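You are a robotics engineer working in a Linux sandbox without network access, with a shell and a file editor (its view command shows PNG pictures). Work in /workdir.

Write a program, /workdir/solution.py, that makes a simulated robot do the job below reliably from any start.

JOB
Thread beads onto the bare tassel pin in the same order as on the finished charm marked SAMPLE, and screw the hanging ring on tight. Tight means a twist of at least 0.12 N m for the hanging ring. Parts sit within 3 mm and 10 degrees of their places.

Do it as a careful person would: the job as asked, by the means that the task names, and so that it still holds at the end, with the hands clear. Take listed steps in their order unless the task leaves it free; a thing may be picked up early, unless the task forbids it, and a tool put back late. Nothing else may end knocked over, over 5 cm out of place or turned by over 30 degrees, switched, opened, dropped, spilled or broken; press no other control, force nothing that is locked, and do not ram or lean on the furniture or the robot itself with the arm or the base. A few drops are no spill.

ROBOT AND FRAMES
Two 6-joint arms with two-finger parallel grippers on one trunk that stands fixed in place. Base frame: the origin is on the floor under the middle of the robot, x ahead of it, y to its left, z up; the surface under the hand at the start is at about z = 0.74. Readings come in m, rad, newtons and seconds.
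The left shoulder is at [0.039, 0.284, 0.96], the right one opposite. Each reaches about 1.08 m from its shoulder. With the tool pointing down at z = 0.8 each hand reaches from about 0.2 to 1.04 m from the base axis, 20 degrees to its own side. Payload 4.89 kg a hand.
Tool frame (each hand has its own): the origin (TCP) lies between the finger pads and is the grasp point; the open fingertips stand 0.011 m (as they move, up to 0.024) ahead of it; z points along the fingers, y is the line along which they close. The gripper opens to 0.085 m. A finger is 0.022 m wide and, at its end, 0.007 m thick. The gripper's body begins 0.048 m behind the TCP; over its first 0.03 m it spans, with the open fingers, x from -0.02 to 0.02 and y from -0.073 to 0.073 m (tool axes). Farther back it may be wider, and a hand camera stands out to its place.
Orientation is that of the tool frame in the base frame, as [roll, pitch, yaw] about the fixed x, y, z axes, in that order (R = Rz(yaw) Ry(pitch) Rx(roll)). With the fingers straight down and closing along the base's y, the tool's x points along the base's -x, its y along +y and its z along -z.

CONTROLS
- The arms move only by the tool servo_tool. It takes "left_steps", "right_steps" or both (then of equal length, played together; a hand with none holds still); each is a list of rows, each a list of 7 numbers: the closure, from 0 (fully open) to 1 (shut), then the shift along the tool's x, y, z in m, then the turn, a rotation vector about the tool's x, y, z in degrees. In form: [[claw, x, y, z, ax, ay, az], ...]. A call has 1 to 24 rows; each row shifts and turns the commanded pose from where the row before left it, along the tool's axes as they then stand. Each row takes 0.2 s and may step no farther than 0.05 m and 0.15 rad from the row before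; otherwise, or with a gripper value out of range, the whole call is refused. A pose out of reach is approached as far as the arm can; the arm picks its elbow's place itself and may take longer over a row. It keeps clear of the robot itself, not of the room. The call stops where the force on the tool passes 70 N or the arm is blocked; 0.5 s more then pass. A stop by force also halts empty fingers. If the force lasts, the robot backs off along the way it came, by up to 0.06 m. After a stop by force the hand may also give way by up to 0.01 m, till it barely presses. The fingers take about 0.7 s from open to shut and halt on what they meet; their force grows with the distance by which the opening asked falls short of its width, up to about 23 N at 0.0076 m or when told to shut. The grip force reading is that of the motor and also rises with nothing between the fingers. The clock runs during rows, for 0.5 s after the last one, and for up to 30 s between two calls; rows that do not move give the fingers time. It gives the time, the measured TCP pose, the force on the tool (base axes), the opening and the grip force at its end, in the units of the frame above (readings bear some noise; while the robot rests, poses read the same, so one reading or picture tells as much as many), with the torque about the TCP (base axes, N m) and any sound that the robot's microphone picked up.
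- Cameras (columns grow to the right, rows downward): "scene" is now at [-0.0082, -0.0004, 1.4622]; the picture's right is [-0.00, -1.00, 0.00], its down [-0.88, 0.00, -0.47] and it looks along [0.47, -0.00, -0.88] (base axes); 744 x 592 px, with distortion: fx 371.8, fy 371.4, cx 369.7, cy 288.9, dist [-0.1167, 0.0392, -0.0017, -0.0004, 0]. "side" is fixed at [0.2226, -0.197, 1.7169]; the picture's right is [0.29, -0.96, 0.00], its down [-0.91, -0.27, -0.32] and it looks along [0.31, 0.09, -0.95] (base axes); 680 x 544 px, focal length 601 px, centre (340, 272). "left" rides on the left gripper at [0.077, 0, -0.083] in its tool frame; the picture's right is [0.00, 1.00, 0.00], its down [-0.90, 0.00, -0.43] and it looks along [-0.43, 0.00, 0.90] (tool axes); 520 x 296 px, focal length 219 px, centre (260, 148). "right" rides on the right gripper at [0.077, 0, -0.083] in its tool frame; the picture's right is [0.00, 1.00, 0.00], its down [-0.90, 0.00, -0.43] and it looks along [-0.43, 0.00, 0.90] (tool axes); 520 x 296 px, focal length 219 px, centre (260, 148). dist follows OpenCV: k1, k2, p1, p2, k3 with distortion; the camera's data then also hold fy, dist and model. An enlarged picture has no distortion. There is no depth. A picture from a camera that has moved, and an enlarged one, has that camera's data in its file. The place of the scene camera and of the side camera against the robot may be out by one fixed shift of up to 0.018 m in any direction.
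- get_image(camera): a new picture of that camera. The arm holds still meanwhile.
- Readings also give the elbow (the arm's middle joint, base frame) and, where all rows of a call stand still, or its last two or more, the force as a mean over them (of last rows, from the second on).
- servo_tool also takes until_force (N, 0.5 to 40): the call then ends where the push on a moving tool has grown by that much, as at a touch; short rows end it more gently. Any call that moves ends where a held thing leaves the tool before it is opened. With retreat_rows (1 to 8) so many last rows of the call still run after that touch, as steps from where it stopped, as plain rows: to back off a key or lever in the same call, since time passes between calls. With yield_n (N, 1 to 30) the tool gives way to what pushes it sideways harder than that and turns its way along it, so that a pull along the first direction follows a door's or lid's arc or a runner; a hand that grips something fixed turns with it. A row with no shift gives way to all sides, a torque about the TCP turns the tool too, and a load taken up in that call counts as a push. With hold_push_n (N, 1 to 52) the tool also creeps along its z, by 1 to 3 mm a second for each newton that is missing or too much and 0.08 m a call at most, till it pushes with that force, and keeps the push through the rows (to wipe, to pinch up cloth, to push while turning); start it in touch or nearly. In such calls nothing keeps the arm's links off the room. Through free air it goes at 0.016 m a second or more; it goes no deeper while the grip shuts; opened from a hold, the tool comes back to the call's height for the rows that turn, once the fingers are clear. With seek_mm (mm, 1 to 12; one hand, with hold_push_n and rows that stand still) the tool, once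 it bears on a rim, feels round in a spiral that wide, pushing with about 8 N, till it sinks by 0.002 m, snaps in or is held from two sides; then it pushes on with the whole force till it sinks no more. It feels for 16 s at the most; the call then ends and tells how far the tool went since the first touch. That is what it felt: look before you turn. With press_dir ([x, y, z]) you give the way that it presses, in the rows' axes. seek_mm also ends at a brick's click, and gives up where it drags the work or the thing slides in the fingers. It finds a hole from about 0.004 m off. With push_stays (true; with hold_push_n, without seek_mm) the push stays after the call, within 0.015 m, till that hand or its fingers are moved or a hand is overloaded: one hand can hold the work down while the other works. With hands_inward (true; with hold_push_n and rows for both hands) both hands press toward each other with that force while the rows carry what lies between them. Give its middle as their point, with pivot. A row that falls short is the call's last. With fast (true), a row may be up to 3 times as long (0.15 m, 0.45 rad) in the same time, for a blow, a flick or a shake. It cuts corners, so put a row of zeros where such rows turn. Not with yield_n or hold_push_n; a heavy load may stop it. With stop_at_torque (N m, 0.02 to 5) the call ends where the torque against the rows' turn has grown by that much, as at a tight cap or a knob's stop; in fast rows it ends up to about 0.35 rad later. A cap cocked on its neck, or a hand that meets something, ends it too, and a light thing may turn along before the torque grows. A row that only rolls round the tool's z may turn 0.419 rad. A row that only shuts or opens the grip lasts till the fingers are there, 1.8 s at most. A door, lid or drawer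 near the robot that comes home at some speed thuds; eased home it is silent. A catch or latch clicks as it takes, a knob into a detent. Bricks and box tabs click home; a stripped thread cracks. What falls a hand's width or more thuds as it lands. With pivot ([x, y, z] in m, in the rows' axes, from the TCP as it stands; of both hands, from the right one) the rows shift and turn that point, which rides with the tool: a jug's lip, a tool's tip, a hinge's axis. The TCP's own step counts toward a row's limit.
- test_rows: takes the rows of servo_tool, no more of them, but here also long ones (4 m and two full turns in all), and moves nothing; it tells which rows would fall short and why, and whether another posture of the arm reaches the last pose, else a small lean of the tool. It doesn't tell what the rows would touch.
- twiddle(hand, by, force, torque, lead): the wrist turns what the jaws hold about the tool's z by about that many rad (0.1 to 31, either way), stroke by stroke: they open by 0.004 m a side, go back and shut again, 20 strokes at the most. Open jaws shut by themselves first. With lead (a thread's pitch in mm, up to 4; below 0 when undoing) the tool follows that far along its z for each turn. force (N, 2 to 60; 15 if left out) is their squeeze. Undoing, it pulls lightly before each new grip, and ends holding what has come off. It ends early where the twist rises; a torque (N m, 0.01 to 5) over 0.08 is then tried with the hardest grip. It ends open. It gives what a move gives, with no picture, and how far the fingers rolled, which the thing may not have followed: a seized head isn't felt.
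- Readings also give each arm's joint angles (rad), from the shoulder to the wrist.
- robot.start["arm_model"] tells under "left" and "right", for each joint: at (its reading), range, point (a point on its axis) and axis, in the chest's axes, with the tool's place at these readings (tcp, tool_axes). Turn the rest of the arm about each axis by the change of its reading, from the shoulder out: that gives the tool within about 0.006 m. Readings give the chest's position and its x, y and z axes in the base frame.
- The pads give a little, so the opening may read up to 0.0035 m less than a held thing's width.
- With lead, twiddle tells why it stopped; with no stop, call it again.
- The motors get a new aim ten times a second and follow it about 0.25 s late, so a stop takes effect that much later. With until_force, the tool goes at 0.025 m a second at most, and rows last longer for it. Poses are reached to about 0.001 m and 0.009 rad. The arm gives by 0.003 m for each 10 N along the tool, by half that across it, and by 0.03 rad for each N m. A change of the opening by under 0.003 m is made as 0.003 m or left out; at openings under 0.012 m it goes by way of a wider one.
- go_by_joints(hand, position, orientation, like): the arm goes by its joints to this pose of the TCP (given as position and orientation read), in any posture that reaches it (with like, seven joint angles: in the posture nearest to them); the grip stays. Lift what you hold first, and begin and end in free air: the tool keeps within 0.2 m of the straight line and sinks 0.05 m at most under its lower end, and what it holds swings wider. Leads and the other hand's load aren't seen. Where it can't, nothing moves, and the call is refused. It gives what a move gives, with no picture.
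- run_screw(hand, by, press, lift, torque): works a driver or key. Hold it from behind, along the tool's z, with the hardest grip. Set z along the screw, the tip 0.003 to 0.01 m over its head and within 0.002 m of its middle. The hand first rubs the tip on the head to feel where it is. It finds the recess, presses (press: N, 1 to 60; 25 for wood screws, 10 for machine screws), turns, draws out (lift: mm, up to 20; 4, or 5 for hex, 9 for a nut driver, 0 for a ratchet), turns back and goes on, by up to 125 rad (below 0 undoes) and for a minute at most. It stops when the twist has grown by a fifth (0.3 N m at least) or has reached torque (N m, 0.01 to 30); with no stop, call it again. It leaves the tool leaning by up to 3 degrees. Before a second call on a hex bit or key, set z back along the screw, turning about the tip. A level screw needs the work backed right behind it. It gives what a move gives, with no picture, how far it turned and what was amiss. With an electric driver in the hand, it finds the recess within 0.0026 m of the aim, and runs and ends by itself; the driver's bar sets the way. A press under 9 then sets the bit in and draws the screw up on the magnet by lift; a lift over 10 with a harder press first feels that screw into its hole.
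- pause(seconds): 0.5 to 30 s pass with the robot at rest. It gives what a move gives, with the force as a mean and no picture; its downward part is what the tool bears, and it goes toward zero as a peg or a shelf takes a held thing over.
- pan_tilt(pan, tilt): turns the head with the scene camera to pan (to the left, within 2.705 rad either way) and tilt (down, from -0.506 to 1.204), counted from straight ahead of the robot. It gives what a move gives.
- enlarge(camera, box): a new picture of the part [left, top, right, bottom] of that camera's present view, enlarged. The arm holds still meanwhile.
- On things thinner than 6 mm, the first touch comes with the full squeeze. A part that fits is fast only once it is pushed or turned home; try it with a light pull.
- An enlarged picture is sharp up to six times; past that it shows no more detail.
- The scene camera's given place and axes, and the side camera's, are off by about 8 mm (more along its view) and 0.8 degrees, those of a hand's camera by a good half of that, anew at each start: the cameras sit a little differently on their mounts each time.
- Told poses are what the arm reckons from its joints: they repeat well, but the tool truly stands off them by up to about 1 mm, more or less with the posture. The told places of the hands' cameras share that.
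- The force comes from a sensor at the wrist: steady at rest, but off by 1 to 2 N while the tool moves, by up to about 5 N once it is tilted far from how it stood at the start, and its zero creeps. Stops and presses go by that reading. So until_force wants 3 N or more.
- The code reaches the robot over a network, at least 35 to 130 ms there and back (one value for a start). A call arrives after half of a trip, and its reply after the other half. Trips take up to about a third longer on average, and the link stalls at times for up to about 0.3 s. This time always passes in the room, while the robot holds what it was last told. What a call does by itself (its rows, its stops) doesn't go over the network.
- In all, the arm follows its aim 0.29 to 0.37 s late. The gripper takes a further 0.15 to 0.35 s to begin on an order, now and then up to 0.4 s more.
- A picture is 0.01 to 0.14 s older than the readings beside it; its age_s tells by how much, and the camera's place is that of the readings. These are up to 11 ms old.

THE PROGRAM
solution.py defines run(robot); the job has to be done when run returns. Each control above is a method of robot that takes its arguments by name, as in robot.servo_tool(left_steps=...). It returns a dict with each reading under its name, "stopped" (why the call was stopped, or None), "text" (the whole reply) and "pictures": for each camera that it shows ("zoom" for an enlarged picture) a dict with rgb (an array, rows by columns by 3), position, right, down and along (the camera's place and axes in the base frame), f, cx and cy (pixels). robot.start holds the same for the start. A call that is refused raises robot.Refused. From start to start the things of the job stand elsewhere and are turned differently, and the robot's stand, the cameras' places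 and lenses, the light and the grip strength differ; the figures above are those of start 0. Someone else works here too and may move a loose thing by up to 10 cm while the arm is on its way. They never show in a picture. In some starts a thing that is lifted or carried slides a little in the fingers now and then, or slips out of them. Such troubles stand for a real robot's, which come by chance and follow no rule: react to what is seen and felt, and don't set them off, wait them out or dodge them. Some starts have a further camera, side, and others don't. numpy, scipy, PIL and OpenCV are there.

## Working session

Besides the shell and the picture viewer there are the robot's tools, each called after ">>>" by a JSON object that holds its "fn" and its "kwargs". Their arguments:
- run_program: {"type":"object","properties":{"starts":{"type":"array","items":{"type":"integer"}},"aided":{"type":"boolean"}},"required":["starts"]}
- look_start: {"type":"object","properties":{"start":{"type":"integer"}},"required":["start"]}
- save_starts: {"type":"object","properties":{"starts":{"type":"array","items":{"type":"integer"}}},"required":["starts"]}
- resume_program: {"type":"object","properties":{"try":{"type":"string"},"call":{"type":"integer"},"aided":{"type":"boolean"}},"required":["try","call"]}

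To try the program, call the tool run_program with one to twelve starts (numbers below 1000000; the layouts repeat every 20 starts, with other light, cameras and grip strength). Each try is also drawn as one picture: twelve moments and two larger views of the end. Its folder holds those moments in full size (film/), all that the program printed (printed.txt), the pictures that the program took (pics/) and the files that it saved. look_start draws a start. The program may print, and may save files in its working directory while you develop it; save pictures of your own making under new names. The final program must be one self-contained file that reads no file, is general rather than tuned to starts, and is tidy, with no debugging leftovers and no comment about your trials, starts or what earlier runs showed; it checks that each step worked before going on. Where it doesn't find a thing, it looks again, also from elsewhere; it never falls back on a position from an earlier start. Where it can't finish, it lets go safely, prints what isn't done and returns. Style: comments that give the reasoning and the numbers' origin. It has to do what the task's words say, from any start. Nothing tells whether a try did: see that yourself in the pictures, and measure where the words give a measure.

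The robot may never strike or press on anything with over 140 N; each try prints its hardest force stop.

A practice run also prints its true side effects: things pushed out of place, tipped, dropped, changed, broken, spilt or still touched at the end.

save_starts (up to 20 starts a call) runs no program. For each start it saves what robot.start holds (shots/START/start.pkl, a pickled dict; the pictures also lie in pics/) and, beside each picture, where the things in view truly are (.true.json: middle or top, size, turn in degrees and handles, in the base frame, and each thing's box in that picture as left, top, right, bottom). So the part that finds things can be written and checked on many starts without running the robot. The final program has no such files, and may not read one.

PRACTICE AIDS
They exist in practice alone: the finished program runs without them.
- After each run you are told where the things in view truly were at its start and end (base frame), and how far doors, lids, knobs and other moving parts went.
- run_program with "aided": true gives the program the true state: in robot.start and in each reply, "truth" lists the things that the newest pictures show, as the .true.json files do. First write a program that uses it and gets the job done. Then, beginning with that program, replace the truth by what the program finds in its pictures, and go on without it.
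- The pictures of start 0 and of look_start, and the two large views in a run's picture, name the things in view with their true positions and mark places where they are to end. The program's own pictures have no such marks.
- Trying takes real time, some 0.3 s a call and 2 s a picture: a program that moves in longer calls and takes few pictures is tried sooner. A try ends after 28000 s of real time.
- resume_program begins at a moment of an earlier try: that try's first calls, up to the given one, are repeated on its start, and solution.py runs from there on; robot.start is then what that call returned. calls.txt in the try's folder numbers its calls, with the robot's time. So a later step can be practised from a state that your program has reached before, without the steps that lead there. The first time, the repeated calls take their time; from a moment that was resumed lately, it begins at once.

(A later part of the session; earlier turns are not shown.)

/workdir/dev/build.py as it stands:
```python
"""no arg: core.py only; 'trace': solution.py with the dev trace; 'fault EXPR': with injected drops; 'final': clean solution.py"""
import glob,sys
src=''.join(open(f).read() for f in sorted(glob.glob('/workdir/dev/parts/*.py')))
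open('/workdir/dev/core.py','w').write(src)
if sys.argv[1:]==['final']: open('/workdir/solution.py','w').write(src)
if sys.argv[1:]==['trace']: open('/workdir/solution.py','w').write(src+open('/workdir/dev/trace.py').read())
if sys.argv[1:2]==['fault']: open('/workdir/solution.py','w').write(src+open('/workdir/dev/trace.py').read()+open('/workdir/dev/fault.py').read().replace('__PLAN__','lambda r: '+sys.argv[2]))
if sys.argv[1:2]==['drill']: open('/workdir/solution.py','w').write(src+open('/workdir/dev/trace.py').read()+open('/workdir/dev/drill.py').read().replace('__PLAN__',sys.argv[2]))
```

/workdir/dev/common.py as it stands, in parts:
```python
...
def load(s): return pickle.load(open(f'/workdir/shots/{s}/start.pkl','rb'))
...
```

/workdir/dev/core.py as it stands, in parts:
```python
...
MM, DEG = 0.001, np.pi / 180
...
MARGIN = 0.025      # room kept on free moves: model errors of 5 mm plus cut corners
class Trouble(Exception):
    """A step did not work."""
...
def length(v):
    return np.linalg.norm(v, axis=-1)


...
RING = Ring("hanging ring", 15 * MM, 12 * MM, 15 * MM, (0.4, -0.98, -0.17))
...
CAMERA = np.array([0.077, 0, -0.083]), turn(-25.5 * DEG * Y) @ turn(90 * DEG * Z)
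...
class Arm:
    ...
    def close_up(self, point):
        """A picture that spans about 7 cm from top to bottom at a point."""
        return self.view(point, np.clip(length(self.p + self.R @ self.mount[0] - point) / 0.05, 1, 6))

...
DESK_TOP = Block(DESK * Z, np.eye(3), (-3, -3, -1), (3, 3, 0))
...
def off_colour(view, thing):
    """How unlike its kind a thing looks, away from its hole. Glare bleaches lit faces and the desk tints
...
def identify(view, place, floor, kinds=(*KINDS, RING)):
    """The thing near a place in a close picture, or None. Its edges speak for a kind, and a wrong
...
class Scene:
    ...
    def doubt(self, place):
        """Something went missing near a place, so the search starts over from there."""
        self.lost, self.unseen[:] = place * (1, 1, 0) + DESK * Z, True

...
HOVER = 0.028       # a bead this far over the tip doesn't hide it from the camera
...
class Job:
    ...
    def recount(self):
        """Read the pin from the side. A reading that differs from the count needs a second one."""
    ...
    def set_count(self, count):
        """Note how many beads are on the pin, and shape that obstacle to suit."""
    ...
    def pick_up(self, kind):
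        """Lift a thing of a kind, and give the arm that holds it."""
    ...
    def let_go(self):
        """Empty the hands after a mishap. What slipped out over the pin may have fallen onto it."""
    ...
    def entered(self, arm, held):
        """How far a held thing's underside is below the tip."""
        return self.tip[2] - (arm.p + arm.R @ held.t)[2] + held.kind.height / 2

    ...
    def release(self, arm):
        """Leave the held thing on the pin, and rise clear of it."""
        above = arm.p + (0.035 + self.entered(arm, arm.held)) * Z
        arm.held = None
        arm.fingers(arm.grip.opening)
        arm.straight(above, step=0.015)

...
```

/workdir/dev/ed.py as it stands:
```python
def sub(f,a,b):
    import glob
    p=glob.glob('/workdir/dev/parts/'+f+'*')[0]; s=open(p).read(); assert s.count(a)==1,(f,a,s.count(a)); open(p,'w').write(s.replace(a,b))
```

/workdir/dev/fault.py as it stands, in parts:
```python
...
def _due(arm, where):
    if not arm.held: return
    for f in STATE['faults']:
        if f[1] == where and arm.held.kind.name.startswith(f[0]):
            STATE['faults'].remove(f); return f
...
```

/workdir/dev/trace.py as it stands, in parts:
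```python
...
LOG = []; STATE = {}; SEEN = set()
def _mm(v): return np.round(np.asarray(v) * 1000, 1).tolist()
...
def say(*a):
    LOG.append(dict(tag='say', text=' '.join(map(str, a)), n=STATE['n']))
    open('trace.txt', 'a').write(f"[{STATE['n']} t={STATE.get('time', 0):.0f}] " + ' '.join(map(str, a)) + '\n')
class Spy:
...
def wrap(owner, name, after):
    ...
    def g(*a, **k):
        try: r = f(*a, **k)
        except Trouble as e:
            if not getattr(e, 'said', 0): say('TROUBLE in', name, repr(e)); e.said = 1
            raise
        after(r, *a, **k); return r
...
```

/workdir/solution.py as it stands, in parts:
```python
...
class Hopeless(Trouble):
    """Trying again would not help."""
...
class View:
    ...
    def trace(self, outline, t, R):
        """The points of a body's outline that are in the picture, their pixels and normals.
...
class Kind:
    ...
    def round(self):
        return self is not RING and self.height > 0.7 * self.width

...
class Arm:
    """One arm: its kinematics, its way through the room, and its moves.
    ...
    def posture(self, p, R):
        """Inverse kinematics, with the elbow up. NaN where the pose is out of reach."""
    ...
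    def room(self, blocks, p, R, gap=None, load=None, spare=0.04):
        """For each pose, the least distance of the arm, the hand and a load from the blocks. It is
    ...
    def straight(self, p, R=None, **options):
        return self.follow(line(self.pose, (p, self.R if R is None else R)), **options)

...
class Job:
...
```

View /workdir/runs/045_start232/film.png

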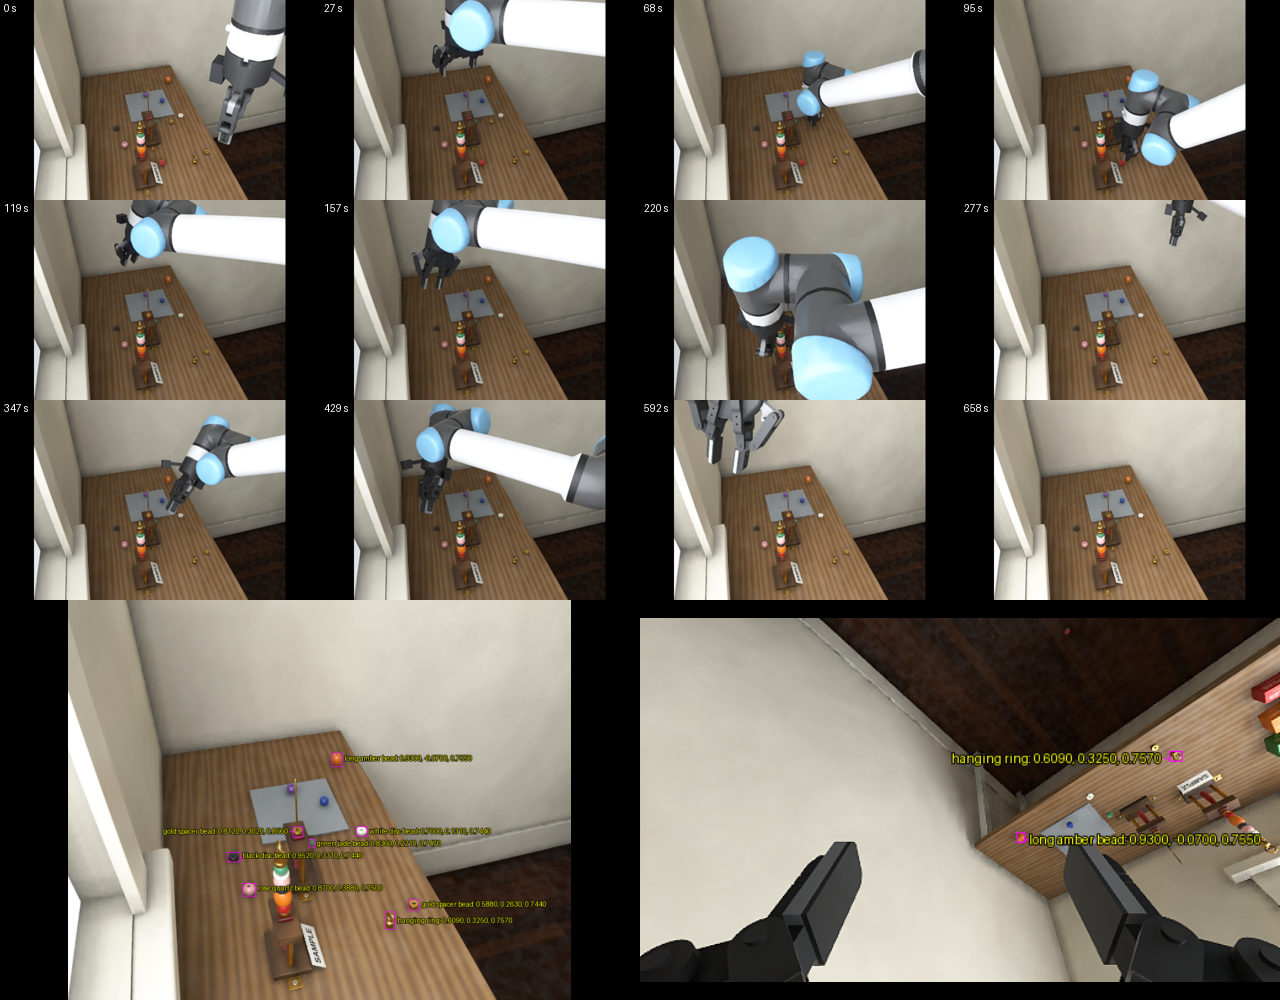

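```bash
cd /workdir && cp solution.py dev/solution_run045.py && cat dev/trace.py; for n in 152 160 165 168; do cat runs/044_start212/pics/${n}_zoom.json; echo; done; ls runs/044_start212/pics | grep png | tail -14; sed -n 100,135p runs/045_start232/calls.txt
```

```text
# ================================================================ DEV TRACE
import pickle, time
np.set_printoptions(precision=1, suppress=True, linewidth=200)
LOG = []; STATE = {}; SEEN = set()
def _mm(v): return np.round(np.asarray(v) * 1000, 1).tolist()
def _true(kind, near):
    T = [t for t in STATE.get('truth') or [] if t['name'].startswith(kind)]
    return min(T, key=lambda t: length(np.array(t['centre']) - near)) if T else None
def _err(thing, t=None, R=None):
    t = thing.t if t is None else t; R = thing.R if R is None else R
    T = _true(thing.kind.name, t)
    s = f"tilt {np.degrees(np.arccos(min(1, abs(R[2, 2])))):.0f}"
    if not T: return s
    c = t + R[:, 2] * (0.0112 if thing.kind is RING else 0)
    return s + f"/{T.get('tilt')} err {_mm(c - T['centre'])}"
def say(*a):
    LOG.append(dict(tag='say', text=' '.join(map(str, a)), n=STATE['n']))
    open('trace.txt', 'a').write(f"[{STATE['n']} t={STATE.get('time', 0):.0f}] " + ' '.join(map(str, a)) + '\n')
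class Spy:
    def __init__(self, robot): self._r = robot; self.start = robot.start; self.Refused = robot.Refused
    def __getattr__(self, name):
        def call(**kw):
            r = getattr(self._r, name)(**kw); STATE['n'] += 1
            if r.get('truth'): STATE['truth'] = r['truth']
            if 'time_s' in r: STATE['time'] = r['time_s']
            if r.get('stopped'): say('STOP', r['stopped'][:110])
            for l in r['text'].splitlines():
                if 'sound' in l.lower() or 'heard' in l.lower(): say('SOUND', l[:120])
                elif 'hardest' in l: STATE['hardest'] = l
                elif 'leant' in l: say('LEANT', l[:120]); print('LEANT', STATE['n'], l[:80])
                elif name != 'test_rows' and l.split(':')[0] not in SEEN: SEEN.add(l.split(':')[0]); say('LINE', name, l[:160])
            return r
        return call
def wrap(owner, name, after):
    f = getattr(owner, name) if not isinstance(owner, dict) else owner[name]
    def g(*a, **k):
        try: r = f(*a, **k)
        except Trouble as e:
            if not getattr(e, 'said', 0): say('TROUBLE in', name, repr(e)); e.said = 1
            raise
        after(r, *a, **k); return r
    owner.__setitem__(name, g) if isinstance(owner, dict) else setattr(owner, name, g)
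def _view(v, arm, point, zoom):
    LOG.append(dict(tag='view', n=STATE['n'], rgb=cv2.imencode('.png', v.rgb)[1].ravel(), f=v.f, cx=v.centre[0] + .5, cy=v.centre[1] + .5, eye=v.eye, axes=v.axes,
                    hand=arm.name, p=arm.p, R=arm.R, gap=arm.gap, point=point, truth=STATE.get('truth')))
def _drawn(tag, kind, t, R, score, **kw): LOG.append(dict(tag=tag, n=STATE['n'], kind=kind, t=t, R=R, score=score, **kw))
_note = Arm.note
def note(arm, r): _note(arm, r); arm.force = np.array(r[arm.name + '_contact_force'])
Arm.note = note
wrap(Arm, 'view', _view)
wrap(Arm, 'calibrate', lambda r, a: say('calibrate', a.name, r, _mm(a.mount[0] - CAMERA[0])))
wrap(Arm, 'able', lambda r, a, p: r or say('UNABLE', a.name, a.posture(p[0][-1], p[1][-1]).round(2).tolist()))
wrap(Arm, 'route', lambda r, a, b, g: r or say('NO ROUTE', a.name, _mm(a.p), _mm(g[0])))
G = globals()
wrap(G, 'identify', lambda r, v, p, fl, k=None: (say('identify', r and r.kind.name, _mm(p), r and _err(r)), r and _drawn('thing', r.kind.name, r.t, r.R, 0)))
wrap(G, 'settle', lambda r, v, o, *a: say('settle', o.__name__, _mm(r[0]), round(r[2], 2)))
wrap(G, 'find_tip', lambda r, v, g, b, w: (say('tip', _mm(r[0]), 'moved', _mm(r[0] - g)[:2], round(r[1], 2), (_true('tassel pin', g) or {}).get('tilt')), _drawn('tip', None, r[0], np.eye(3), r[1], bare=b)))
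wrap(G, 'find_held', lambda r, v, h, g, w: (say('held', h.kind.name, _mm(r[0].t), 'moved', _mm(r[0].t - h.t), 'turned', Rotation.from_matrix(r[0].R @ h.R.T).as_rotvec(degrees=True), round(r[1], 2)), _drawn('held', h.kind.name, r[0].t, r[0].R, r[1], t0=h.t, R0=h.R, way=w)))
wrap(G, 'read_stack', lambda r, v, f: say('stack', r and [k.name[:5] for k in r]))
wrap(Job, 'inspect', lambda r, a, w: STATE.get('truth') and say('   inspect', r, _err(a.held, a.p + a.R @ a.held.t, a.R @ a.held.R))); Job.inspect = staticmethod(Job.inspect)
wrap(Job, 'reach_for', lambda r, j, k: say('== grip', k.name, r.arm.name, 'lean', round(np.degrees(np.arccos(-r.R[2, 2]))), 'way', round(r.way[2], 2), 'open', _mm(r.opening - r.widths[1]), _mm(in_hand(r.thing, r.p, r.R).t), r.arm.posture(r.p, r.R).round(1).tolist()))
wrap(Job, 'entered', lambda r, j, a, h: say('entered', _mm(r), 'F', a.force))
wrap(Job, 'set_down', lambda r, j, a: say('set down', _mm(a.p)))
wrap(Job, 'line_up', lambda r, j, a: r or say('NOT LINED UP'))
wrap(Job, 'sight_pin', lambda r, j, a, k: r or say('PIN NOT SIGHTED'))
wrap(Arm, 'fingers', lambda r, a, o: say('fingers', _mm(o), _mm(a.gap), 'z', _mm(a.p[2]), 'F', a.force, 'Tz', round(a.torque[2], 2)))
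for _n in ('thread_bead', 'pick_up', 'screw', 'seat_ring', 'let_go', 'put_on'): wrap(Job, _n, lambda *a: None)
wrap(Arm, 'follow', lambda r, a, p, **k: k.get('spin') == 0.135 and say('   twist', r, 'z', _mm(a.p[2]), 'F', a.force, 'Tz', round(a.torque[2], 2), (_true('hanging', a.p) or {}).get('foot_top_z')))
_run = run
def run(robot):
    STATE.update(n=0, truth=robot.start.get('truth')); LOG.clear(); t0 = time.time()
    try: _run(Spy(robot))
    finally:
        pickle.dump(LOG, open('log.pkl', 'wb')); print('calls', STATE['n'], 'pics', sum(q['tag'] == 'view' for q in LOG), 'real', round(time.time() - t0), 'sim', round(STATE.get('time', 0)), STATE.get('hardest', ''))
{"position": [0.9593, 0.2225, 0.8686], "right": [-0.9981, -0.0615, -0.0002], "down": [-0.0456, 0.7384, 0.6729], "along": [-0.0413, 0.6716, -0.7397], "f": 712.3, "cx": 256.8, "cy": 162.6, "age_s": 0.037}
{"position": [0.9585, 0.2294, 0.8167], "right": [-0.9975, -0.0703, 0.0001], "down": [-0.0488, 0.6931, 0.7192], "along": [-0.0506, 0.7173, -0.6949], "f": 658.8, "cx": 255.5, "cy": 48.8, "age_s": 0.038}
{"position": [0.8995, 0.2511, 1.0785], "right": [-0.5034, -0.864, -0.0061], "down": [-0.5815, 0.3335, 0.742], "along": [-0.6391, 0.3772, -0.6703], "f": 1095.9, "cx": 250.0, "cy": 205.5, "age_s": 0.045}
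{"position": [0.9005, 0.2499, 1.0659], "right": [-0.5038, -0.8637, -0.0109], "down": [-0.5892, 0.3344, 0.7355], "along": [-0.6316, 0.3771, -0.6774], "f": 658.8, "cx": 258.5, "cy": 51.8, "age_s": 0.039}
110_zoom.png
113_zoom.png
120_zoom.png
125_zoom.png
126_zoom.png
132_zoom.png
137_zoom.png
140_zoom.png
146_zoom.png
151_zoom.png
152_zoom.png
160_zoom.png
165_zoom.png
168_zoom.png
100 111.0 s test_rows
101 112.7 s servo_tool
102 112.8 s enlarge
103 112.9 s enlarge
104 114.3 s test_rows
105 116.6 s servo_tool
106 116.7 s enlarge
107 117.1 s test_rows
108 119.0 s servo_tool
109 119.1 s enlarge
110 119.5 s test_rows
111 121.4 s servo_tool
112 121.5 s enlarge
113 121.8 s test_rows
114 124.4 s servo_tool
115 124.5 s enlarge
116 124.6 s enlarge
117 126.1 s enlarge
118 127.8 s enlarge
119 129.4 s enlarge
120 131.8 s test_rows
121 137.6 s servo_tool
122 137.9 s enlarge
123 138.4 s test_rows
124 142.9 s servo_tool
125 142.9 s enlarge
126 143.1 s enlarge
127 144.8 s enlarge
128 146.6 s enlarge
129 148.1 s enlarge
130 149.7 s enlarge
131 151.8 s test_rows
132 157.3 s servo_tool
133 159.2 s servo_tool
134 159.2 s enlarge
135 159.6 s test_rows
```

```bash
cd /workdir && python - <<'E'
s=open('dev/trace.py').read()
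s=s.replace("wrap(Arm, 'route', lambda r, a, b, g: r or say('NO ROUTE', a.name, _mm(a.p), _mm(g[0])))",
'''def _route(r, a, b, g):
    STATE['noroute'] = 0 if r else STATE.get('noroute', 0) + 1
    if not r:
        say('NO ROUTE', a.name, _mm(a.p), _mm(g[0]), 'q', a.posture(*a.pose).round(2).tolist(), 'room', a.room(b, a.p[None], a.R[None], load=a.held, spare=0))
        LOG.append(dict(tag='noroute', n=STATE['n'], hand=a.name, p=a.p, R=a.R, gap=a.gap, goal=g, blocks=[(k.centre, k.axes, k.half, k.radius) for k in b]))
        if STATE['noroute'] > 40: raise Hopeless('dev: too many failed routes')
wrap(Arm, 'route', _route)
_follow = Arm.follow
def follow(arm, path, *a, **k):
    p0 = arm.p
    try: return _follow(arm, path, *a, **k)
    except Trouble as e:
        say('FOLLOW', str(e)[:60], 'from', _mm(p0), 'at', _mm(arm.p), 'goal', _mm(path[0][-1]), 'q', arm.posture(*arm.pose).round(2).tolist(), 'qgoal', arm.posture(path[0][-1], path[1][-1]).round(2).tolist(), STATE.get('text', '')[:900].replace('\\n', ' | '))
        LOG.append(dict(tag='follow', n=STATE['n'], hand=arm.name, p=arm.p, R=arm.R, path=path)); raise
Arm.follow = follow''')
s=s.replace("            if r.get('truth'): STATE['truth']","            STATE['text'] = r['text']\n            if r.get('truth'): STATE['truth']")
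open('dev/trace.py','w').write(s)
E
python dev/build.py trace && python -c "import ast;ast.parse(open('solution.py').read())"
```

```text
(no output)
```

>>> {"fn": "run_program", "kwargs": {"starts": [212,232], "aided": true}}

```text
start 212: the program ran to its end; ended at 518 s after 335 calls; force stops 0; side effects: none; picture: runs/046_start212/film.png
truly, at the start (base frame, m): gold spacer bead middle [0.777, 0.187, 0.744], turned 37.0 degrees; red barrel bead middle [0.707, 0.39, 0.749], turned -79.0 degrees; long amber bead middle [0.93, -0.07, 0.755], turned 124.0 degrees; black disc bead middle [0.952, 0.331, 0.744], turned -97.0 degrees; rose quartz bead middle [0.87, 0.388, 0.75], turned 52.0 degrees; white disc bead middle [0.76, 0.131, 0.744], turned -94.0 degrees; green jade bead middle [0.836, 0.221, 0.747], turned 52.0 degrees; gold spacer bead middle [0.588, 0.263, 0.744], turned -142.0 degrees; hanging ring middle [0.609, 0.325, 0.757], turned -25.0 degrees; staple box middle [0.419, 0.476, 0.759], turned -50.0 degrees; finished charm middle [0.734, 0.465, 0.885], turned -45.0 degrees; paper clip box middle [0.486, 0.543, 0.76], turned -41.0 degrees; blank card box middle [0.327, 0.568, 0.76], turned -42.0 degrees; rubber band tin middle [0.554, 0.61, 0.761], turned -48.0 degrees; mini stapler middle [0.395, 0.635, 0.763], turned -51.0 degrees; memo block middle [0.458, 0.706, 0.762], turned -43.0 degrees
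truly, at the end (base frame, m): gold spacer bead middle [0.812, 0.303, 0.856], turned 49.0 degrees; red barrel bead middle [0.812, 0.302, 0.87], turned -136.0 degrees; long amber bead middle [0.812, 0.302, 0.894], turned 36.0 degrees; black disc bead middle [0.811, 0.303, 0.913], turned -58.0 degrees; rose quartz bead middle [0.812, 0.303, 0.928], turned 33.0 degrees; white disc bead middle [0.812, 0.303, 0.942], turned -92.0 degrees; green jade bead middle [0.812, 0.303, 0.954], turned 44.0 degrees; gold spacer bead middle [0.812, 0.303, 0.965], turned -156.0 degrees; hanging ring middle [0.812, 0.303, 0.987], turned -67.0 degrees
The sample, from the bottom: gold spacer, red barrel, long amber, black disc, rose quartz, white disc, green jade, gold spacer
Trying again: the gold spacer was not seen where it had been.
The ring took 4.1 turns, and a twist of 0.22 N m.
Done.
calls 335 pics 104 real 796 sim 518

start 232: the program ran to its end; ended at 503 s after 325 calls; force stops 0; side effects: none; picture: runs/046_start232/film.png
truly, at the start (base frame, m): gold spacer bead middle [0.777, 0.187, 0.744], turned 37.0 degrees; red barrel bead middle [0.707, 0.39, 0.749], turned -79.0 degrees; long amber bead middle [0.93, -0.07, 0.755], turned 124.0 degrees; black disc bead middle [0.952, 0.331, 0.744], turned -97.0 degrees; rose quartz bead middle [0.87, 0.388, 0.75], turned 52.0 degrees; white disc bead middle [0.76, 0.131, 0.744], turned -94.0 degrees; green jade bead middle [0.836, 0.221, 0.747], turned 52.0 degrees; gold spacer bead middle [0.588, 0.263, 0.744], turned -142.0 degrees; hanging ring middle [0.609, 0.325, 0.757], turned -25.0 degrees; finished charm middle [0.734, 0.465, 0.885], turned -45.0 degrees; paper clip box middle [0.486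, 0.543, 0.76], turned -41.0 degrees; staple box middle [0.419, 0.476, 0.759], turned -50.0 degrees; rubber band tin middle [0.554, 0.61, 0.761], turned -48.0 degrees; mini stapler middle [0.395, 0.635, 0.763], turned -51.0 degrees; blank card box middle [0.327, 0.568, 0.76], turned -42.0 degrees; memo block middle [0.458, 0.706, 0.762], turned -43.0 degrees
truly, at the end (base frame, m): gold spacer bead middle [0.812, 0.303, 0.856], turned 9.0 degrees; red barrel bead middle [0.812, 0.302, 0.87], turned -111.0 degrees; long amber bead middle [0.812, 0.302, 0.894], turned 37.0 degrees; black disc bead middle [0.812, 0.302, 0.913], turned -45.0 degrees; rose quartz bead middle [0.812, 0.302, 0.928], turned 36.0 degrees; white disc bead middle [0.812, 0.303, 0.942], turned -87.0 degrees; green jade bead middle [0.812, 0.302, 0.954], turned 53.0 degrees; gold spacer bead middle [0.812, 0.302, 0.965], turned -155.0 degrees; hanging ring middle [0.812, 0.303, 0.987], turned -64.0 degrees
The sample, from the bottom: gold spacer, red barrel, long amber, black disc, rose quartz, white disc, green jade, gold spacer
The ring took 4.1 turns, and a twist of 0.20 N m.
Done.
calls 325 pics 101 real 777 sim 503
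```

```bash
cd /workdir && cat > dev/t_212.py <<'E'
import sys, json, pickle, glob; sys.path.insert(0,'dev')
from core import *
np.set_printoptions(precision=3, suppress=True, linewidth=200)
class Rb: start=pickle.load(open(glob.glob('shots/12/start.pkl')[0],'rb'))
arm=Arm(Rb,'left')
for n in (146,151,152,160,165,168):
    j=json.load(open(f'runs/044_start212/pics/{n:03d}_zoom.json'))
    A=np.array([j['right'],j['down'],j['along']]).T
    R=A@CAMERA[1].T; R=Rotation.from_matrix(R).as_matrix(); p=np.array(j['position'])-R@CAMERA[0]
    print(n,p,'z',R[:,2],'lean',round(np.degrees(np.arccos(-R[2,2]))),arm.posture(p,R))
for dz in np.arange(-0.09,0.07,0.01): print(round(dz,2),(p+dz*Z),arm.posture(p+dz*Z,R), arm.room([DESK_TOP],(p+dz*Z)[None],R[None],0.035,spare=0))
E
python dev/t_212.py; grep -n -E "grip black|== grip" runs/046_start212/trace.txt; python - <<'E'
import cv2, numpy as np
ims=[cv2.resize(cv2.imread(f'/workdir/runs/044_start212/pics/{n}_zoom.png'),(520,296)) for n in (152,160,165,168)]
cv2.imwrite('/workdir/dev/v.png',np.vstack([np.hstack(ims[:2]),np.hstack(ims[2:])]))
E
```

```text
146 [0.813 0.308 1.042] z [-0.097 -0.317 -0.943] lean 19 [ 0.129  0.702  0.869 -0.144 -0.307 -1.158]
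151 [0.953 0.32  0.811] z [-0.019  0.288 -0.957] lean 17 [-0.04   1.326  0.288 -0.032  0.292 -1.677]
152 [0.953 0.32  0.811] z [-0.018  0.288 -0.957] lean 17 [-0.04   1.323  0.293 -0.03   0.292 -1.677]
160 [0.951 0.33  0.766] z [-0.025  0.349 -0.937] lean 20 [-0.045  1.361  0.341 -0.043  0.355 -1.693]
165 [0.811 0.303 1.031] z [-0.326  0.197 -0.924] lean 22 [-0.037  1.036  0.245 -0.346  0.186 -2.684]
168 [0.812 0.302 1.018] z [-0.316  0.196 -0.928] lean 22 [-0.038  1.     0.351 -0.336  0.185 -2.685]
-0.09 [0.812 0.302 0.928] [-0.038  0.962  0.655 -0.336  0.185 -2.685] [0.15]
-0.08 [0.812 0.302 0.938] [-0.038  0.961  0.632 -0.336  0.185 -2.685] [0.15]
-0.07 [0.812 0.302 0.948] [-0.038  0.96   0.607 -0.336  0.185 -2.685] [0.15]
-0.06 [0.812 0.302 0.958] [-0.038  0.961  0.58  -0.336  0.185 -2.685] [0.15]
-0.05 [0.812 0.302 0.968] [-0.038  0.963  0.551 -0.336  0.185 -2.685] [0.15]
-0.04 [0.812 0.302 0.978] [-0.038  0.966  0.519 -0.336  0.185 -2.685] [0.15]
-0.03 [0.812 0.302 0.988] [-0.038  0.971  0.485 -0.336  0.185 -2.685] [0.15]
-0.02 [0.812 0.302 0.998] [-0.038  0.978  0.446 -0.336  0.185 -2.685] [0.15]
-0.01 [0.812 0.302 1.008] [-0.038  0.987  0.402 -0.336  0.185 -2.685] [0.15]
-0.0 [0.812 0.302 1.018] [-0.038  1.     0.351 -0.336  0.185 -2.685] [0.15]
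0.01 [0.812 0.302 1.028] [-0.038  1.018  0.29  -0.336  0.185 -2.685] [0.15]
0.02 [0.812 0.302 1.038] [-0.038  1.045  0.21  -0.336  0.185 -2.685] [-1.]
0.03 [0.812 0.302 1.048] [-0.038  1.107  0.057 -0.336  0.185 -2.685] [-1.]
0.04 [0.812 0.302 1.058] [-0.038    nan    nan -0.336  0.185 -2.685] [-1.]
0.05 [0.812 0.302 1.068] [-0.038    nan    nan -0.336  0.185 -2.685] [-1.]
0.06 [0.812 0.302 1.078] [-0.038    nan    nan -0.336  0.185 -2.685] [-1.]
72:[74 t=76] == grip gold spacer left lean 0 way 1.0 open 12.0 [0.0, 0.0, 21.4] [-0.2, 0.7, 1.6, 0.0, 0.0, -1.5]
90:[97 t=108] == grip red barrel left lean 10 way 0.98 open 12.0 [-0.0, -0.0, 18.3] [0.1, 0.7, 1.8, 0.1, 0.1, -0.8]
105:[120 t=140] == grip long amber left lean 20 way 0.94 open 12.0 [0.0, -0.0, 16.0] [-0.4, 1.4, 0.3, 0.3, -0.1, -2.9]
123:[142 t=178] == grip black disc left lean 20 way 0.94 open 12.0 [8.0, 0.0, 21.7] [-0.0, 1.3, 0.4, -0.0, 0.3, -1.6]
142:[166 t=212] == grip rose quartz left lean 10 way 1.0 open 12.0 [0.0, 0.0, 18.2] [0.1, 1.1, 0.9, -0.2, -0.1, -0.4]
158:[187 t=243] == grip white disc left lean 0 way 1.0 open 12.0 [0.0, 0.0, 21.2] [-0.2, 0.9, 1.3, 0.0, 0.0, -0.0]
175:[210 t=276] == grip green jade left lean 3 way 1.0 open 7.0 [-0.0, 0.0, 19.5] [-0.1, 1.0, 1.1, -0.1, 0.0, 0.3]
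192:[233 t=311] == grip gold spacer left lean 0 way 1.0 open 12.0 [0.0, 0.0, 21.4] [-0.0, 0.5, 2.0, 0.0, 0.0, 0.1]
211:[260 t=341] == grip hanging ring left lean 0 way 1.0 open 12.0 [0.0, 0.0, 19.6] [0.1, 0.5, 2.0, 0.0, 0.0, 0.3]
```

View /workdir/dev/v.png

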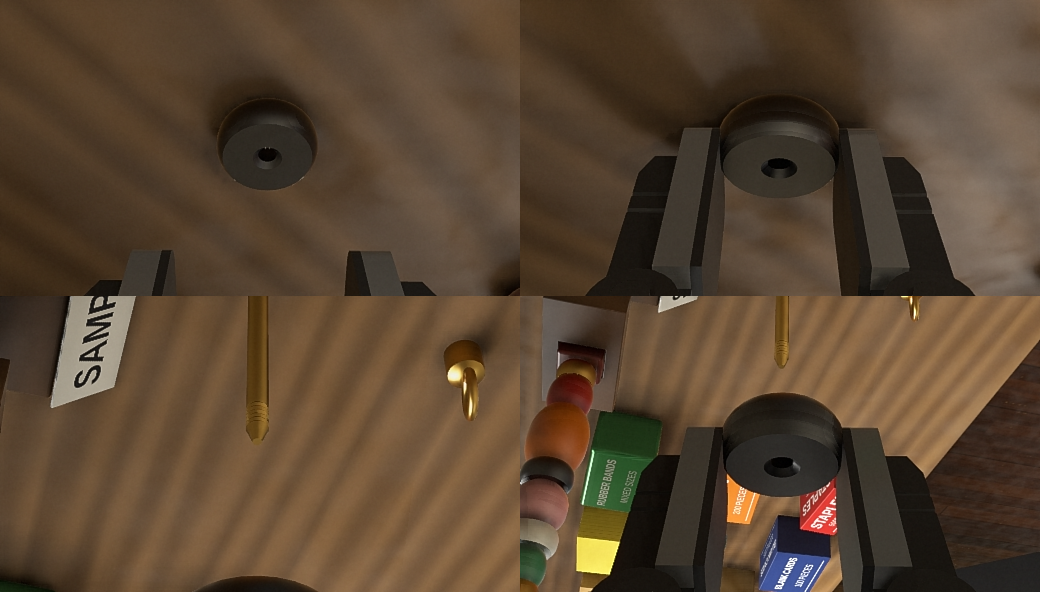

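```bash
cd /workdir && sed -n 78,101p runs/045_start232/calls.txt | tr '\n' ';'; ls runs/045_start232/pics | grep png | sed -n 36,50p | tr '\n' ' '; cat dev/drill.py; python - <<'E'
import cv2, numpy as np, glob, json, os
fs=[f for f in sorted(glob.glob('/workdir/runs/045_start232/pics/*.png')) if 80<=int(os.path.basename(f)[:3])<=106][:9]
ims=[]
for f in fs:
    im=cv2.resize(cv2.imread(f),(416,237)); cv2.putText(im,os.path.basename(f)[:3],(5,20),0,0.6,(0,255,255),2); ims.append(im); print(f[-12:],json.load(open(f[:-3]+'json'))['position'])
ims+= [ims[0]*0]*(9-len(ims))
cv2.imwrite('/workdir/dev/v.png',np.vstack([np.hstack(ims[i:i+3]) for i in (0,3,6)]))
E
```

```text
78 83.9 s servo_tool;79 86.0 s servo_tool;80 86.1 s enlarge;81 88.4 s servo_tool;82 88.6 s test_rows;83 91.3 s servo_tool;84 91.4 s enlarge;85 91.6 s enlarge;86 95.2 s servo_tool;87 97.5 s servo_tool;88 99.2 s servo_tool;89 100.5 s servo_tool;90 100.5 s enlarge;91 102.5 s servo_tool;92 102.6 s test_rows;93 104.8 s servo_tool;94 106.3 s servo_tool;95 106.6 s test_rows;96 108.9 s servo_tool;97 109.0 s enlarge;98 109.1 s enlarge;99 109.5 s enlarge;100 111.0 s test_rows;101 112.7 s servo_tool;053_zoom.png 054_zoom.png 056_zoom.png 060_zoom.png 061_zoom.png 062_zoom.png 063_zoom.png 064_zoom.png 069_zoom.png 070_zoom.png 078_zoom.png 083_zoom.png 086_zoom.png 092_zoom.png 097_zoom.png 
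# ================================================================ DEV DRILL (drop and recover, over and over)
KINDS_TO_DRILL = __PLAN__
def _do(job):
    scene = job.scene; rng = np.random.default_rng(int(scene.arms[0].robot.start['pictures']['scene']['rgb'].sum()))
    views = scene.explore(); job.study_pin(); job.study_sample(); scene.find_board(views)
    BY = {k.name[:3]: k for k in KINDS + [RING]}
    job.recount = lambda: None
    for name in KINDS_TO_DRILL:
        kind = BY[name.lower()]; notes = []
        job.set_count(8 if kind is RING else job.order.index(kind))
        for tries in range(8):
            try:
                job.let_go(); job.loop = None
                arm = job.pick_up(kind); g = arm.grip
                notes.append(f"[tilt {np.degrees(np.arccos(abs(g.thing.R[2, 2]))):.0f} lean {np.degrees(np.arccos(-g.R[2, 2])):.0f} gap {arm.gap * 1e3:.0f}{' D' * g.detour}]")
                if g.thing.fallen:
                    job.set_down(arm); notes.append(f'down lean {np.degrees(np.arccos(-arm.R[2, 2])):.0f}'); continue
                if name == 'HAN':
                    n0 = STATE['n']; job.put_on(arm, SEAT / 2); notes.append(f'entered {job.entered(arm, arm.held) * 1e3:.1f} calls {STATE["n"] - n0}')
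                    job.release(arm); arm.close_up(job.tip); T = _true('hanging', arm.p)
                    print(name, *notes, 'END', T and (_mm(np.array(T['centre']) - job.tip), T['tilt'])); return
                if kind is RING:
                    if not any(job.sight_pin(arm, k) and job.line_up(arm) for k in range(4)): raise Trouble('not lined up')
                    T = _true('hanging', arm.p); P = _true('tassel pin', arm.p)
                    notes.append(f"OK off {_mm(np.array(T['centre'])[:2] - (P['centre'][:2] if P else job.tip[:2]))} z {_mm(T['centre'][2] - 1.0085)} tilt {T['tilt']}")
                else:
                    job.put_on(arm, 0.005); notes.append('OK')
                arm.straight(arm.p + 0.04 * Z, step=0.01)
                for _ in range(20):
                    where = scene.pin[0] + scene.pin[1] @ (rng.uniform(-.13, .1), rng.uniform(-.3, -.09), rng.uniform(.15, .28))
                    R = turn(rng.normal(0, .25, 3)) @ arm.R
                    if scene.move(arm, (where, R)): break
                say('DRILL drop', _mm(arm.p)); o = arm.grip.opening; arm.held = None; arm.fingers(o); scene.doubt(arm.p)
                break
            except Hopeless as e: notes.append('HOPELESS ' + str(e)); print(name, *notes); return
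            except job.mishaps as e: notes.append('<' + ' '.join(str(e).split()[:6]) + '>')
        print(name, *notes); say('DRILL', name, *notes)
Job.do = _do
083_zoom.png [0.7726, 0.2349, 1.1095]
086_zoom.png [0.7736, 0.2327, 1.0964]
092_zoom.png [0.7742, 0.2355, 1.1193]
097_zoom.png [0.6374, 0.3152, 0.8802]
098_zoom.png [0.6371, 0.3151, 0.8802]
105_zoom.png [0.6417, 0.3223, 0.8346]
```

View /workdir/dev/v.png

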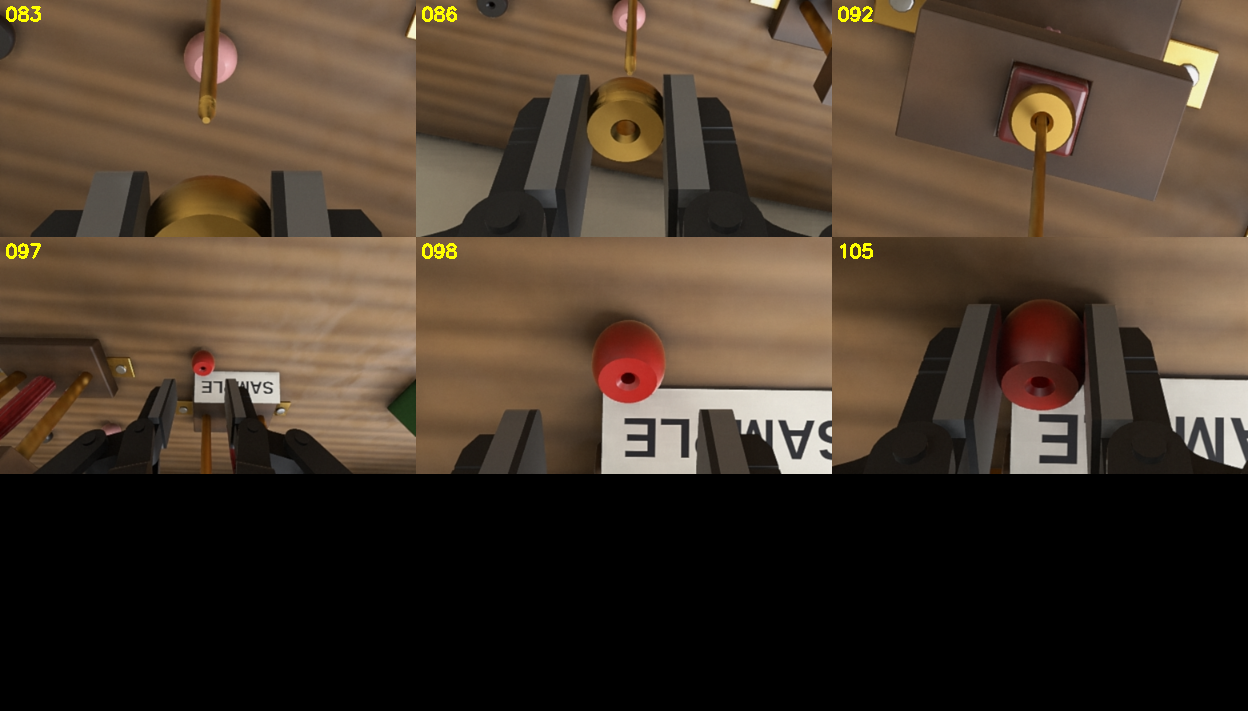

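```bash
cd /workdir && cat dev/fault.py && python - <<'E'
import sys; sys.path.insert(0,'/workdir/dev')
from ed import sub
# 1. the planner may start beyond its narrowed limits
sub('30','''        with np.errstate(invalid="ignore"):
            yaw''','''        with np.errstate(invalid="ignore"):
            yaw''')
sub('30','''        """Inverse kinematics, with the elbow up. NaN where the pose is out of reach."""''',
'''        """Inverse kinematics, with the elbow up. Toward a pose that is too far it is stretched;
        one that is too near gives NaN."""''')
sub('30','''            elbow = np.arccos((far ** 2 + high ** 2 - self.UPPER ** 2 - self.FORE ** 2)
                              / (2 * self.UPPER * self.FORE))
''','''            elbow = np.arccos(np.minimum((far ** 2 + high ** 2 - self.UPPER ** 2 - self.FORE ** 2)
                                         / (2 * self.UPPER * self.FORE), 1))
''')
sub('30','''        room = partial(self.room, blocks, load=self.held, spare=0)
        ends = np.clip(room(*map(np.array, zip(self.pose, goal))), -0.02, MARGIN)
''','''        def room(p, R):
            """An arm that has strayed beyond its narrowed joint ranges has to be let back in."""
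            free = self.room(blocks, p, R, load=self.held, spare=0)
            stray = np.r_[np.maximum.accumulate(free[:-1]) == -1, False]
            free[stray] = self.room(blocks, p[stray], R[stray], load=self.held, spare=-0.3)
            return free

        ends = np.clip(room(*map(np.array, zip(self.pose, goal))), -0.02, MARGIN)
''')
# 2. reach is checked up to where the hand rises after letting go
sub('70','''SEAT = 3.4 * MM ''','''CLEAR = 0.035       # the ring's height: so far the hand rises to get clear of what it leaves on the tip
SEAT = 3.4 * MM ''')
sub('70','for rise in (-0.01, HOVER)], 0)','for rise in (-0.01, CLEAR)], 0)')
sub('70','above = arm.p + (0.035 + self.entered','above = arm.p + (CLEAR + self.entered')
# 3. a count is in doubt until it has been seen
sub('70','''        self.tip = None         # the pin's tip;''','''        self.counted = True     # whether that has been seen since the pin was last touched
        self.tip = None         # the pin's tip;''')
sub('70','''                self.let_go()
                if self.count < len(self.order):
''','''                self.let_go()
                if not self.counted:
                    self.recount()
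                if self.count < len(self.order):
''')
sub('70','''            if stack in earlier and stack == self.order[:len(stack)]:
                return self.set_count(len(stack))
            earlier.append(stack)
        raise Hopeless("the beads on the pin do not match the sample")
''','''            if stack in earlier and stack == self.order[:len(stack)]:
                break
            earlier.append(stack)
        else:
            raise Hopeless("the beads on the pin do not match the sample")
        missing, self.counted = self.order[len(stack):self.count], True
        self.set_count(len(stack))
        if missing:
            self.scene.doubt(self.tip)
            raise Trouble(f"the {missing[0].name} did not stay on the pin")
''')
sub('70','''            elif at_pin:
                self.recount()
''','''            elif at_pin:
                self.counted = False
''')
sub('70','''        scene, kind, before = self.scene, self.order[self.count], self.count
''','''        scene, kind, floor = self.scene, self.order[self.count], self.top
''')
sub('70','''np.arange(0, self.tip[2] - self.top - self.entered(arm, arm.held) - MM, MM)''','''np.arange(0, self.tip[2] - floor - self.entered(arm, arm.held) - MM, MM)''')
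sub('70','''        self.release(arm)

        # From above, the bead below can pass for this one; so any doubt is settled from the side.
        place = np.r_[self.tip[:2], self.top + kind.height / 2]
        view = arm.close_up(place)
        seen = identify(view, place, self.top, [kind])
        self.set_count(before + 1)
        if not seen or length(seen.t - place) > 0.004 or off_colour(view, seen) > 1.5:
            self.recount()
        if self.count <= before:
            scene.doubt(self.tip)
            raise Trouble(f"the {kind.name} did not stay on the pin")
''','''        self.set_count(self.count + 1)
        self.counted = False
        self.release(arm)

        # From above, the bead below can pass for this one; so any doubt is left to a count from the side.
        place = np.r_[self.tip[:2], floor + kind.height / 2]
        view = arm.close_up(place)
        seen = identify(view, place, floor, [kind])
        self.counted = bool(seen) and length(seen.t - place) < 0.004 and off_colour(view, seen) < 1.5
''')
sub('70','''        self.recount()
        if self.count < len(self.order):
            return
        arm = self.pick_up(RING)
''','''        self.recount()
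        arm = self.pick_up(RING)
''')
sub('70','''        self.release(arm)
        self.set_count(self.count)
''','''        self.set_count(self.count)
        self.release(arm)
''')
E
python dev/build.py && grep -n "isnan\|NaN" dev/core.py
```

```text
# ================================================================ DEV FAULTS (drop things on purpose, to practise the recovery)
PLAN = __PLAN__
def _drop(arm, where):
    say('FAULT drop', arm.held.kind.name, where, _mm(arm.p))
    was = arm.opening
    arm.opening = min(arm.gap + 0.012, OPEN); arm.play(arm.rows([arm.pose]))
    arm.opening = 0; arm.play(arm.rows([arm.pose]))
    raise Trouble(f'injected drop at {where}')
def _due(arm, where):
    if not arm.held: return
    for f in STATE['faults']:
        if f[1] == where and arm.held.kind.name.startswith(f[0]):
            STATE['faults'].remove(f); return f
_follow = Arm.follow
def follow(arm, path, **k):
    if arm.held and not k and length(path[0][-1] - path[0][0]) > 0.1:
        f = _due(arm, 'carry')
        if f:
            n = max(2, int(len(path[0]) * f[2]))
            _follow(arm, (path[0][:n], path[1][:n])); _drop(arm, 'carry')
    return _follow(arm, path, **k)
Arm.follow = follow
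def _after(name, where, get):
    f = getattr(Job, name)
    def g(*a, **k):
        r = f(*a, **k); arm = get(r, a)
        if _due(arm, where): _drop(arm, where)
        return r
    setattr(Job, name, g)
_after('pick_up', 'lift', lambda r, a: r)
_after('sight_pin', 'hover', lambda r, a: a[1])
_after('line_up', 'lined', lambda r, a: a[1])
_after('put_on', 'on', lambda r, a: a[1])
_pick = Job.pick_up
def pick_up(job, kind):
    arm = _pick(job, kind); sc = job.scene
    if arm.grip.thing.t[2] > .8: print('   picked from the plate:', kind.name, 'lean', round(np.degrees(np.arccos(-arm.R[2, 2]))), 'detour' * arm.grip.detour)
    if not arm.grip.thing.fallen and _due(arm, 'plate'):
        rng = STATE['rng']; held = arm.held; o = arm.grip.opening
        for _ in range(30):
            t, S = (sc.pin, sc.pin, sc.sample)[rng.integers(3)]
            R = np.concatenate([leanings(), uprights(held)]); low = np.array([(held.kind.cloud @ (r @ held.R)[2]).min() for r in R])
            p = t + S @ (rng.uniform(-.008, .008), rng.choice([-1, 1]) * rng.uniform(.027, .033), PLATE + .004) - low[:, None] * Z - R @ held.t
            ok = np.min([arm.room(sc.obstacles(), p - d * R[..., 2], R, o) for d in (0, .025, .05)], 0) > .002
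            cost = np.where(ok, -3 * np.abs((R @ held.R)[:, 2, 2]) + rng.uniform(0, .5, len(R)) + .2 * arm.travel(p, R), np.inf); i = cost.argmin()
            if ok[i] and sc.go(arm, (p[i] - .05 * R[i][:, 2], R[i])):
                arm.straight(p[i], step=.004, until_force=TOUCH); arm.held = None; arm.fingers(o); arm.straight(p[i] - .05 * R[i][:, 2], step=.005)
                arm.close_up(p[i]); T = _true(kind.name, p[i])
                print('put on a plate:', kind.name, T and (_mm((np.array(T['centre']) - t) @ S), T['tilt'])); say('FAULT plate', kind.name, T)
                sc.doubt(arm.p); sc.unseen[:] = False
                if kind.name[:4] == 'gold': sc.things = [x for x in sc.things if x.kind is not kind]
                raise Trouble('injected')
        print('no way to the plate', kind.name)
    return arm
Job.pick_up = pick_up
_plans = Job.plans
def plans(job, things, arms, like=None):
    if any(f[1] == 'stuck' and things[0].kind.name.startswith(f[0]) for f in STATE['faults']): return iter(())
    return _plans(job, things, arms, like)
Job.plans = plans
_nudge = Job.nudge
def nudge(job, thing):
    STATE['faults'] = [f for f in STATE['faults'] if not (f[1] == 'stuck' and thing.kind.name.startswith(f[0]))]
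    say('NUDGE', thing.kind.name, _mm(thing.t)); return _nudge(job, thing)
Job.nudge = nudge
_run2 = run
def run(robot):
    rng = np.random.default_rng(int(robot.start['pictures']['scene']['rgb'].sum()))
    STATE['rng'] = rng; STATE['faults'] = PLAN(rng); print('faults', STATE['faults'])
    _run2(robot)
505:        one that is too near gives NaN."""
590:                if not np.isnan(a + b).any():
```

```bash
cd /workdir && python - <<'E'
s=open('dev/fault.py').read()
s=s.replace("_run2 = run\n",'''_release = Job.release
def release(job, arm):
    f = _due(arm, 'over'); _release(job, arm)
    if f:
        try:
            for _ in range(f[2]): arm.straight(arm.p + 0.03 * Z, step=0.015)
        finally: print('   over:', f[0], arm.posture(*arm.pose).round(2).tolist())
        raise Trouble('injected')
Job.release = release
_run2 = run
''')
open('dev/fault.py','w').write(s)
E
python dev/build.py fault "[('red','over',12),('long','over',12),('black','over',12),('rose','on'),('white','over',3),('green','lined'),('hang','over',12)]" && python -c "import ast;ast.parse(open('solution.py').read())"
```

```text
(no output)
```

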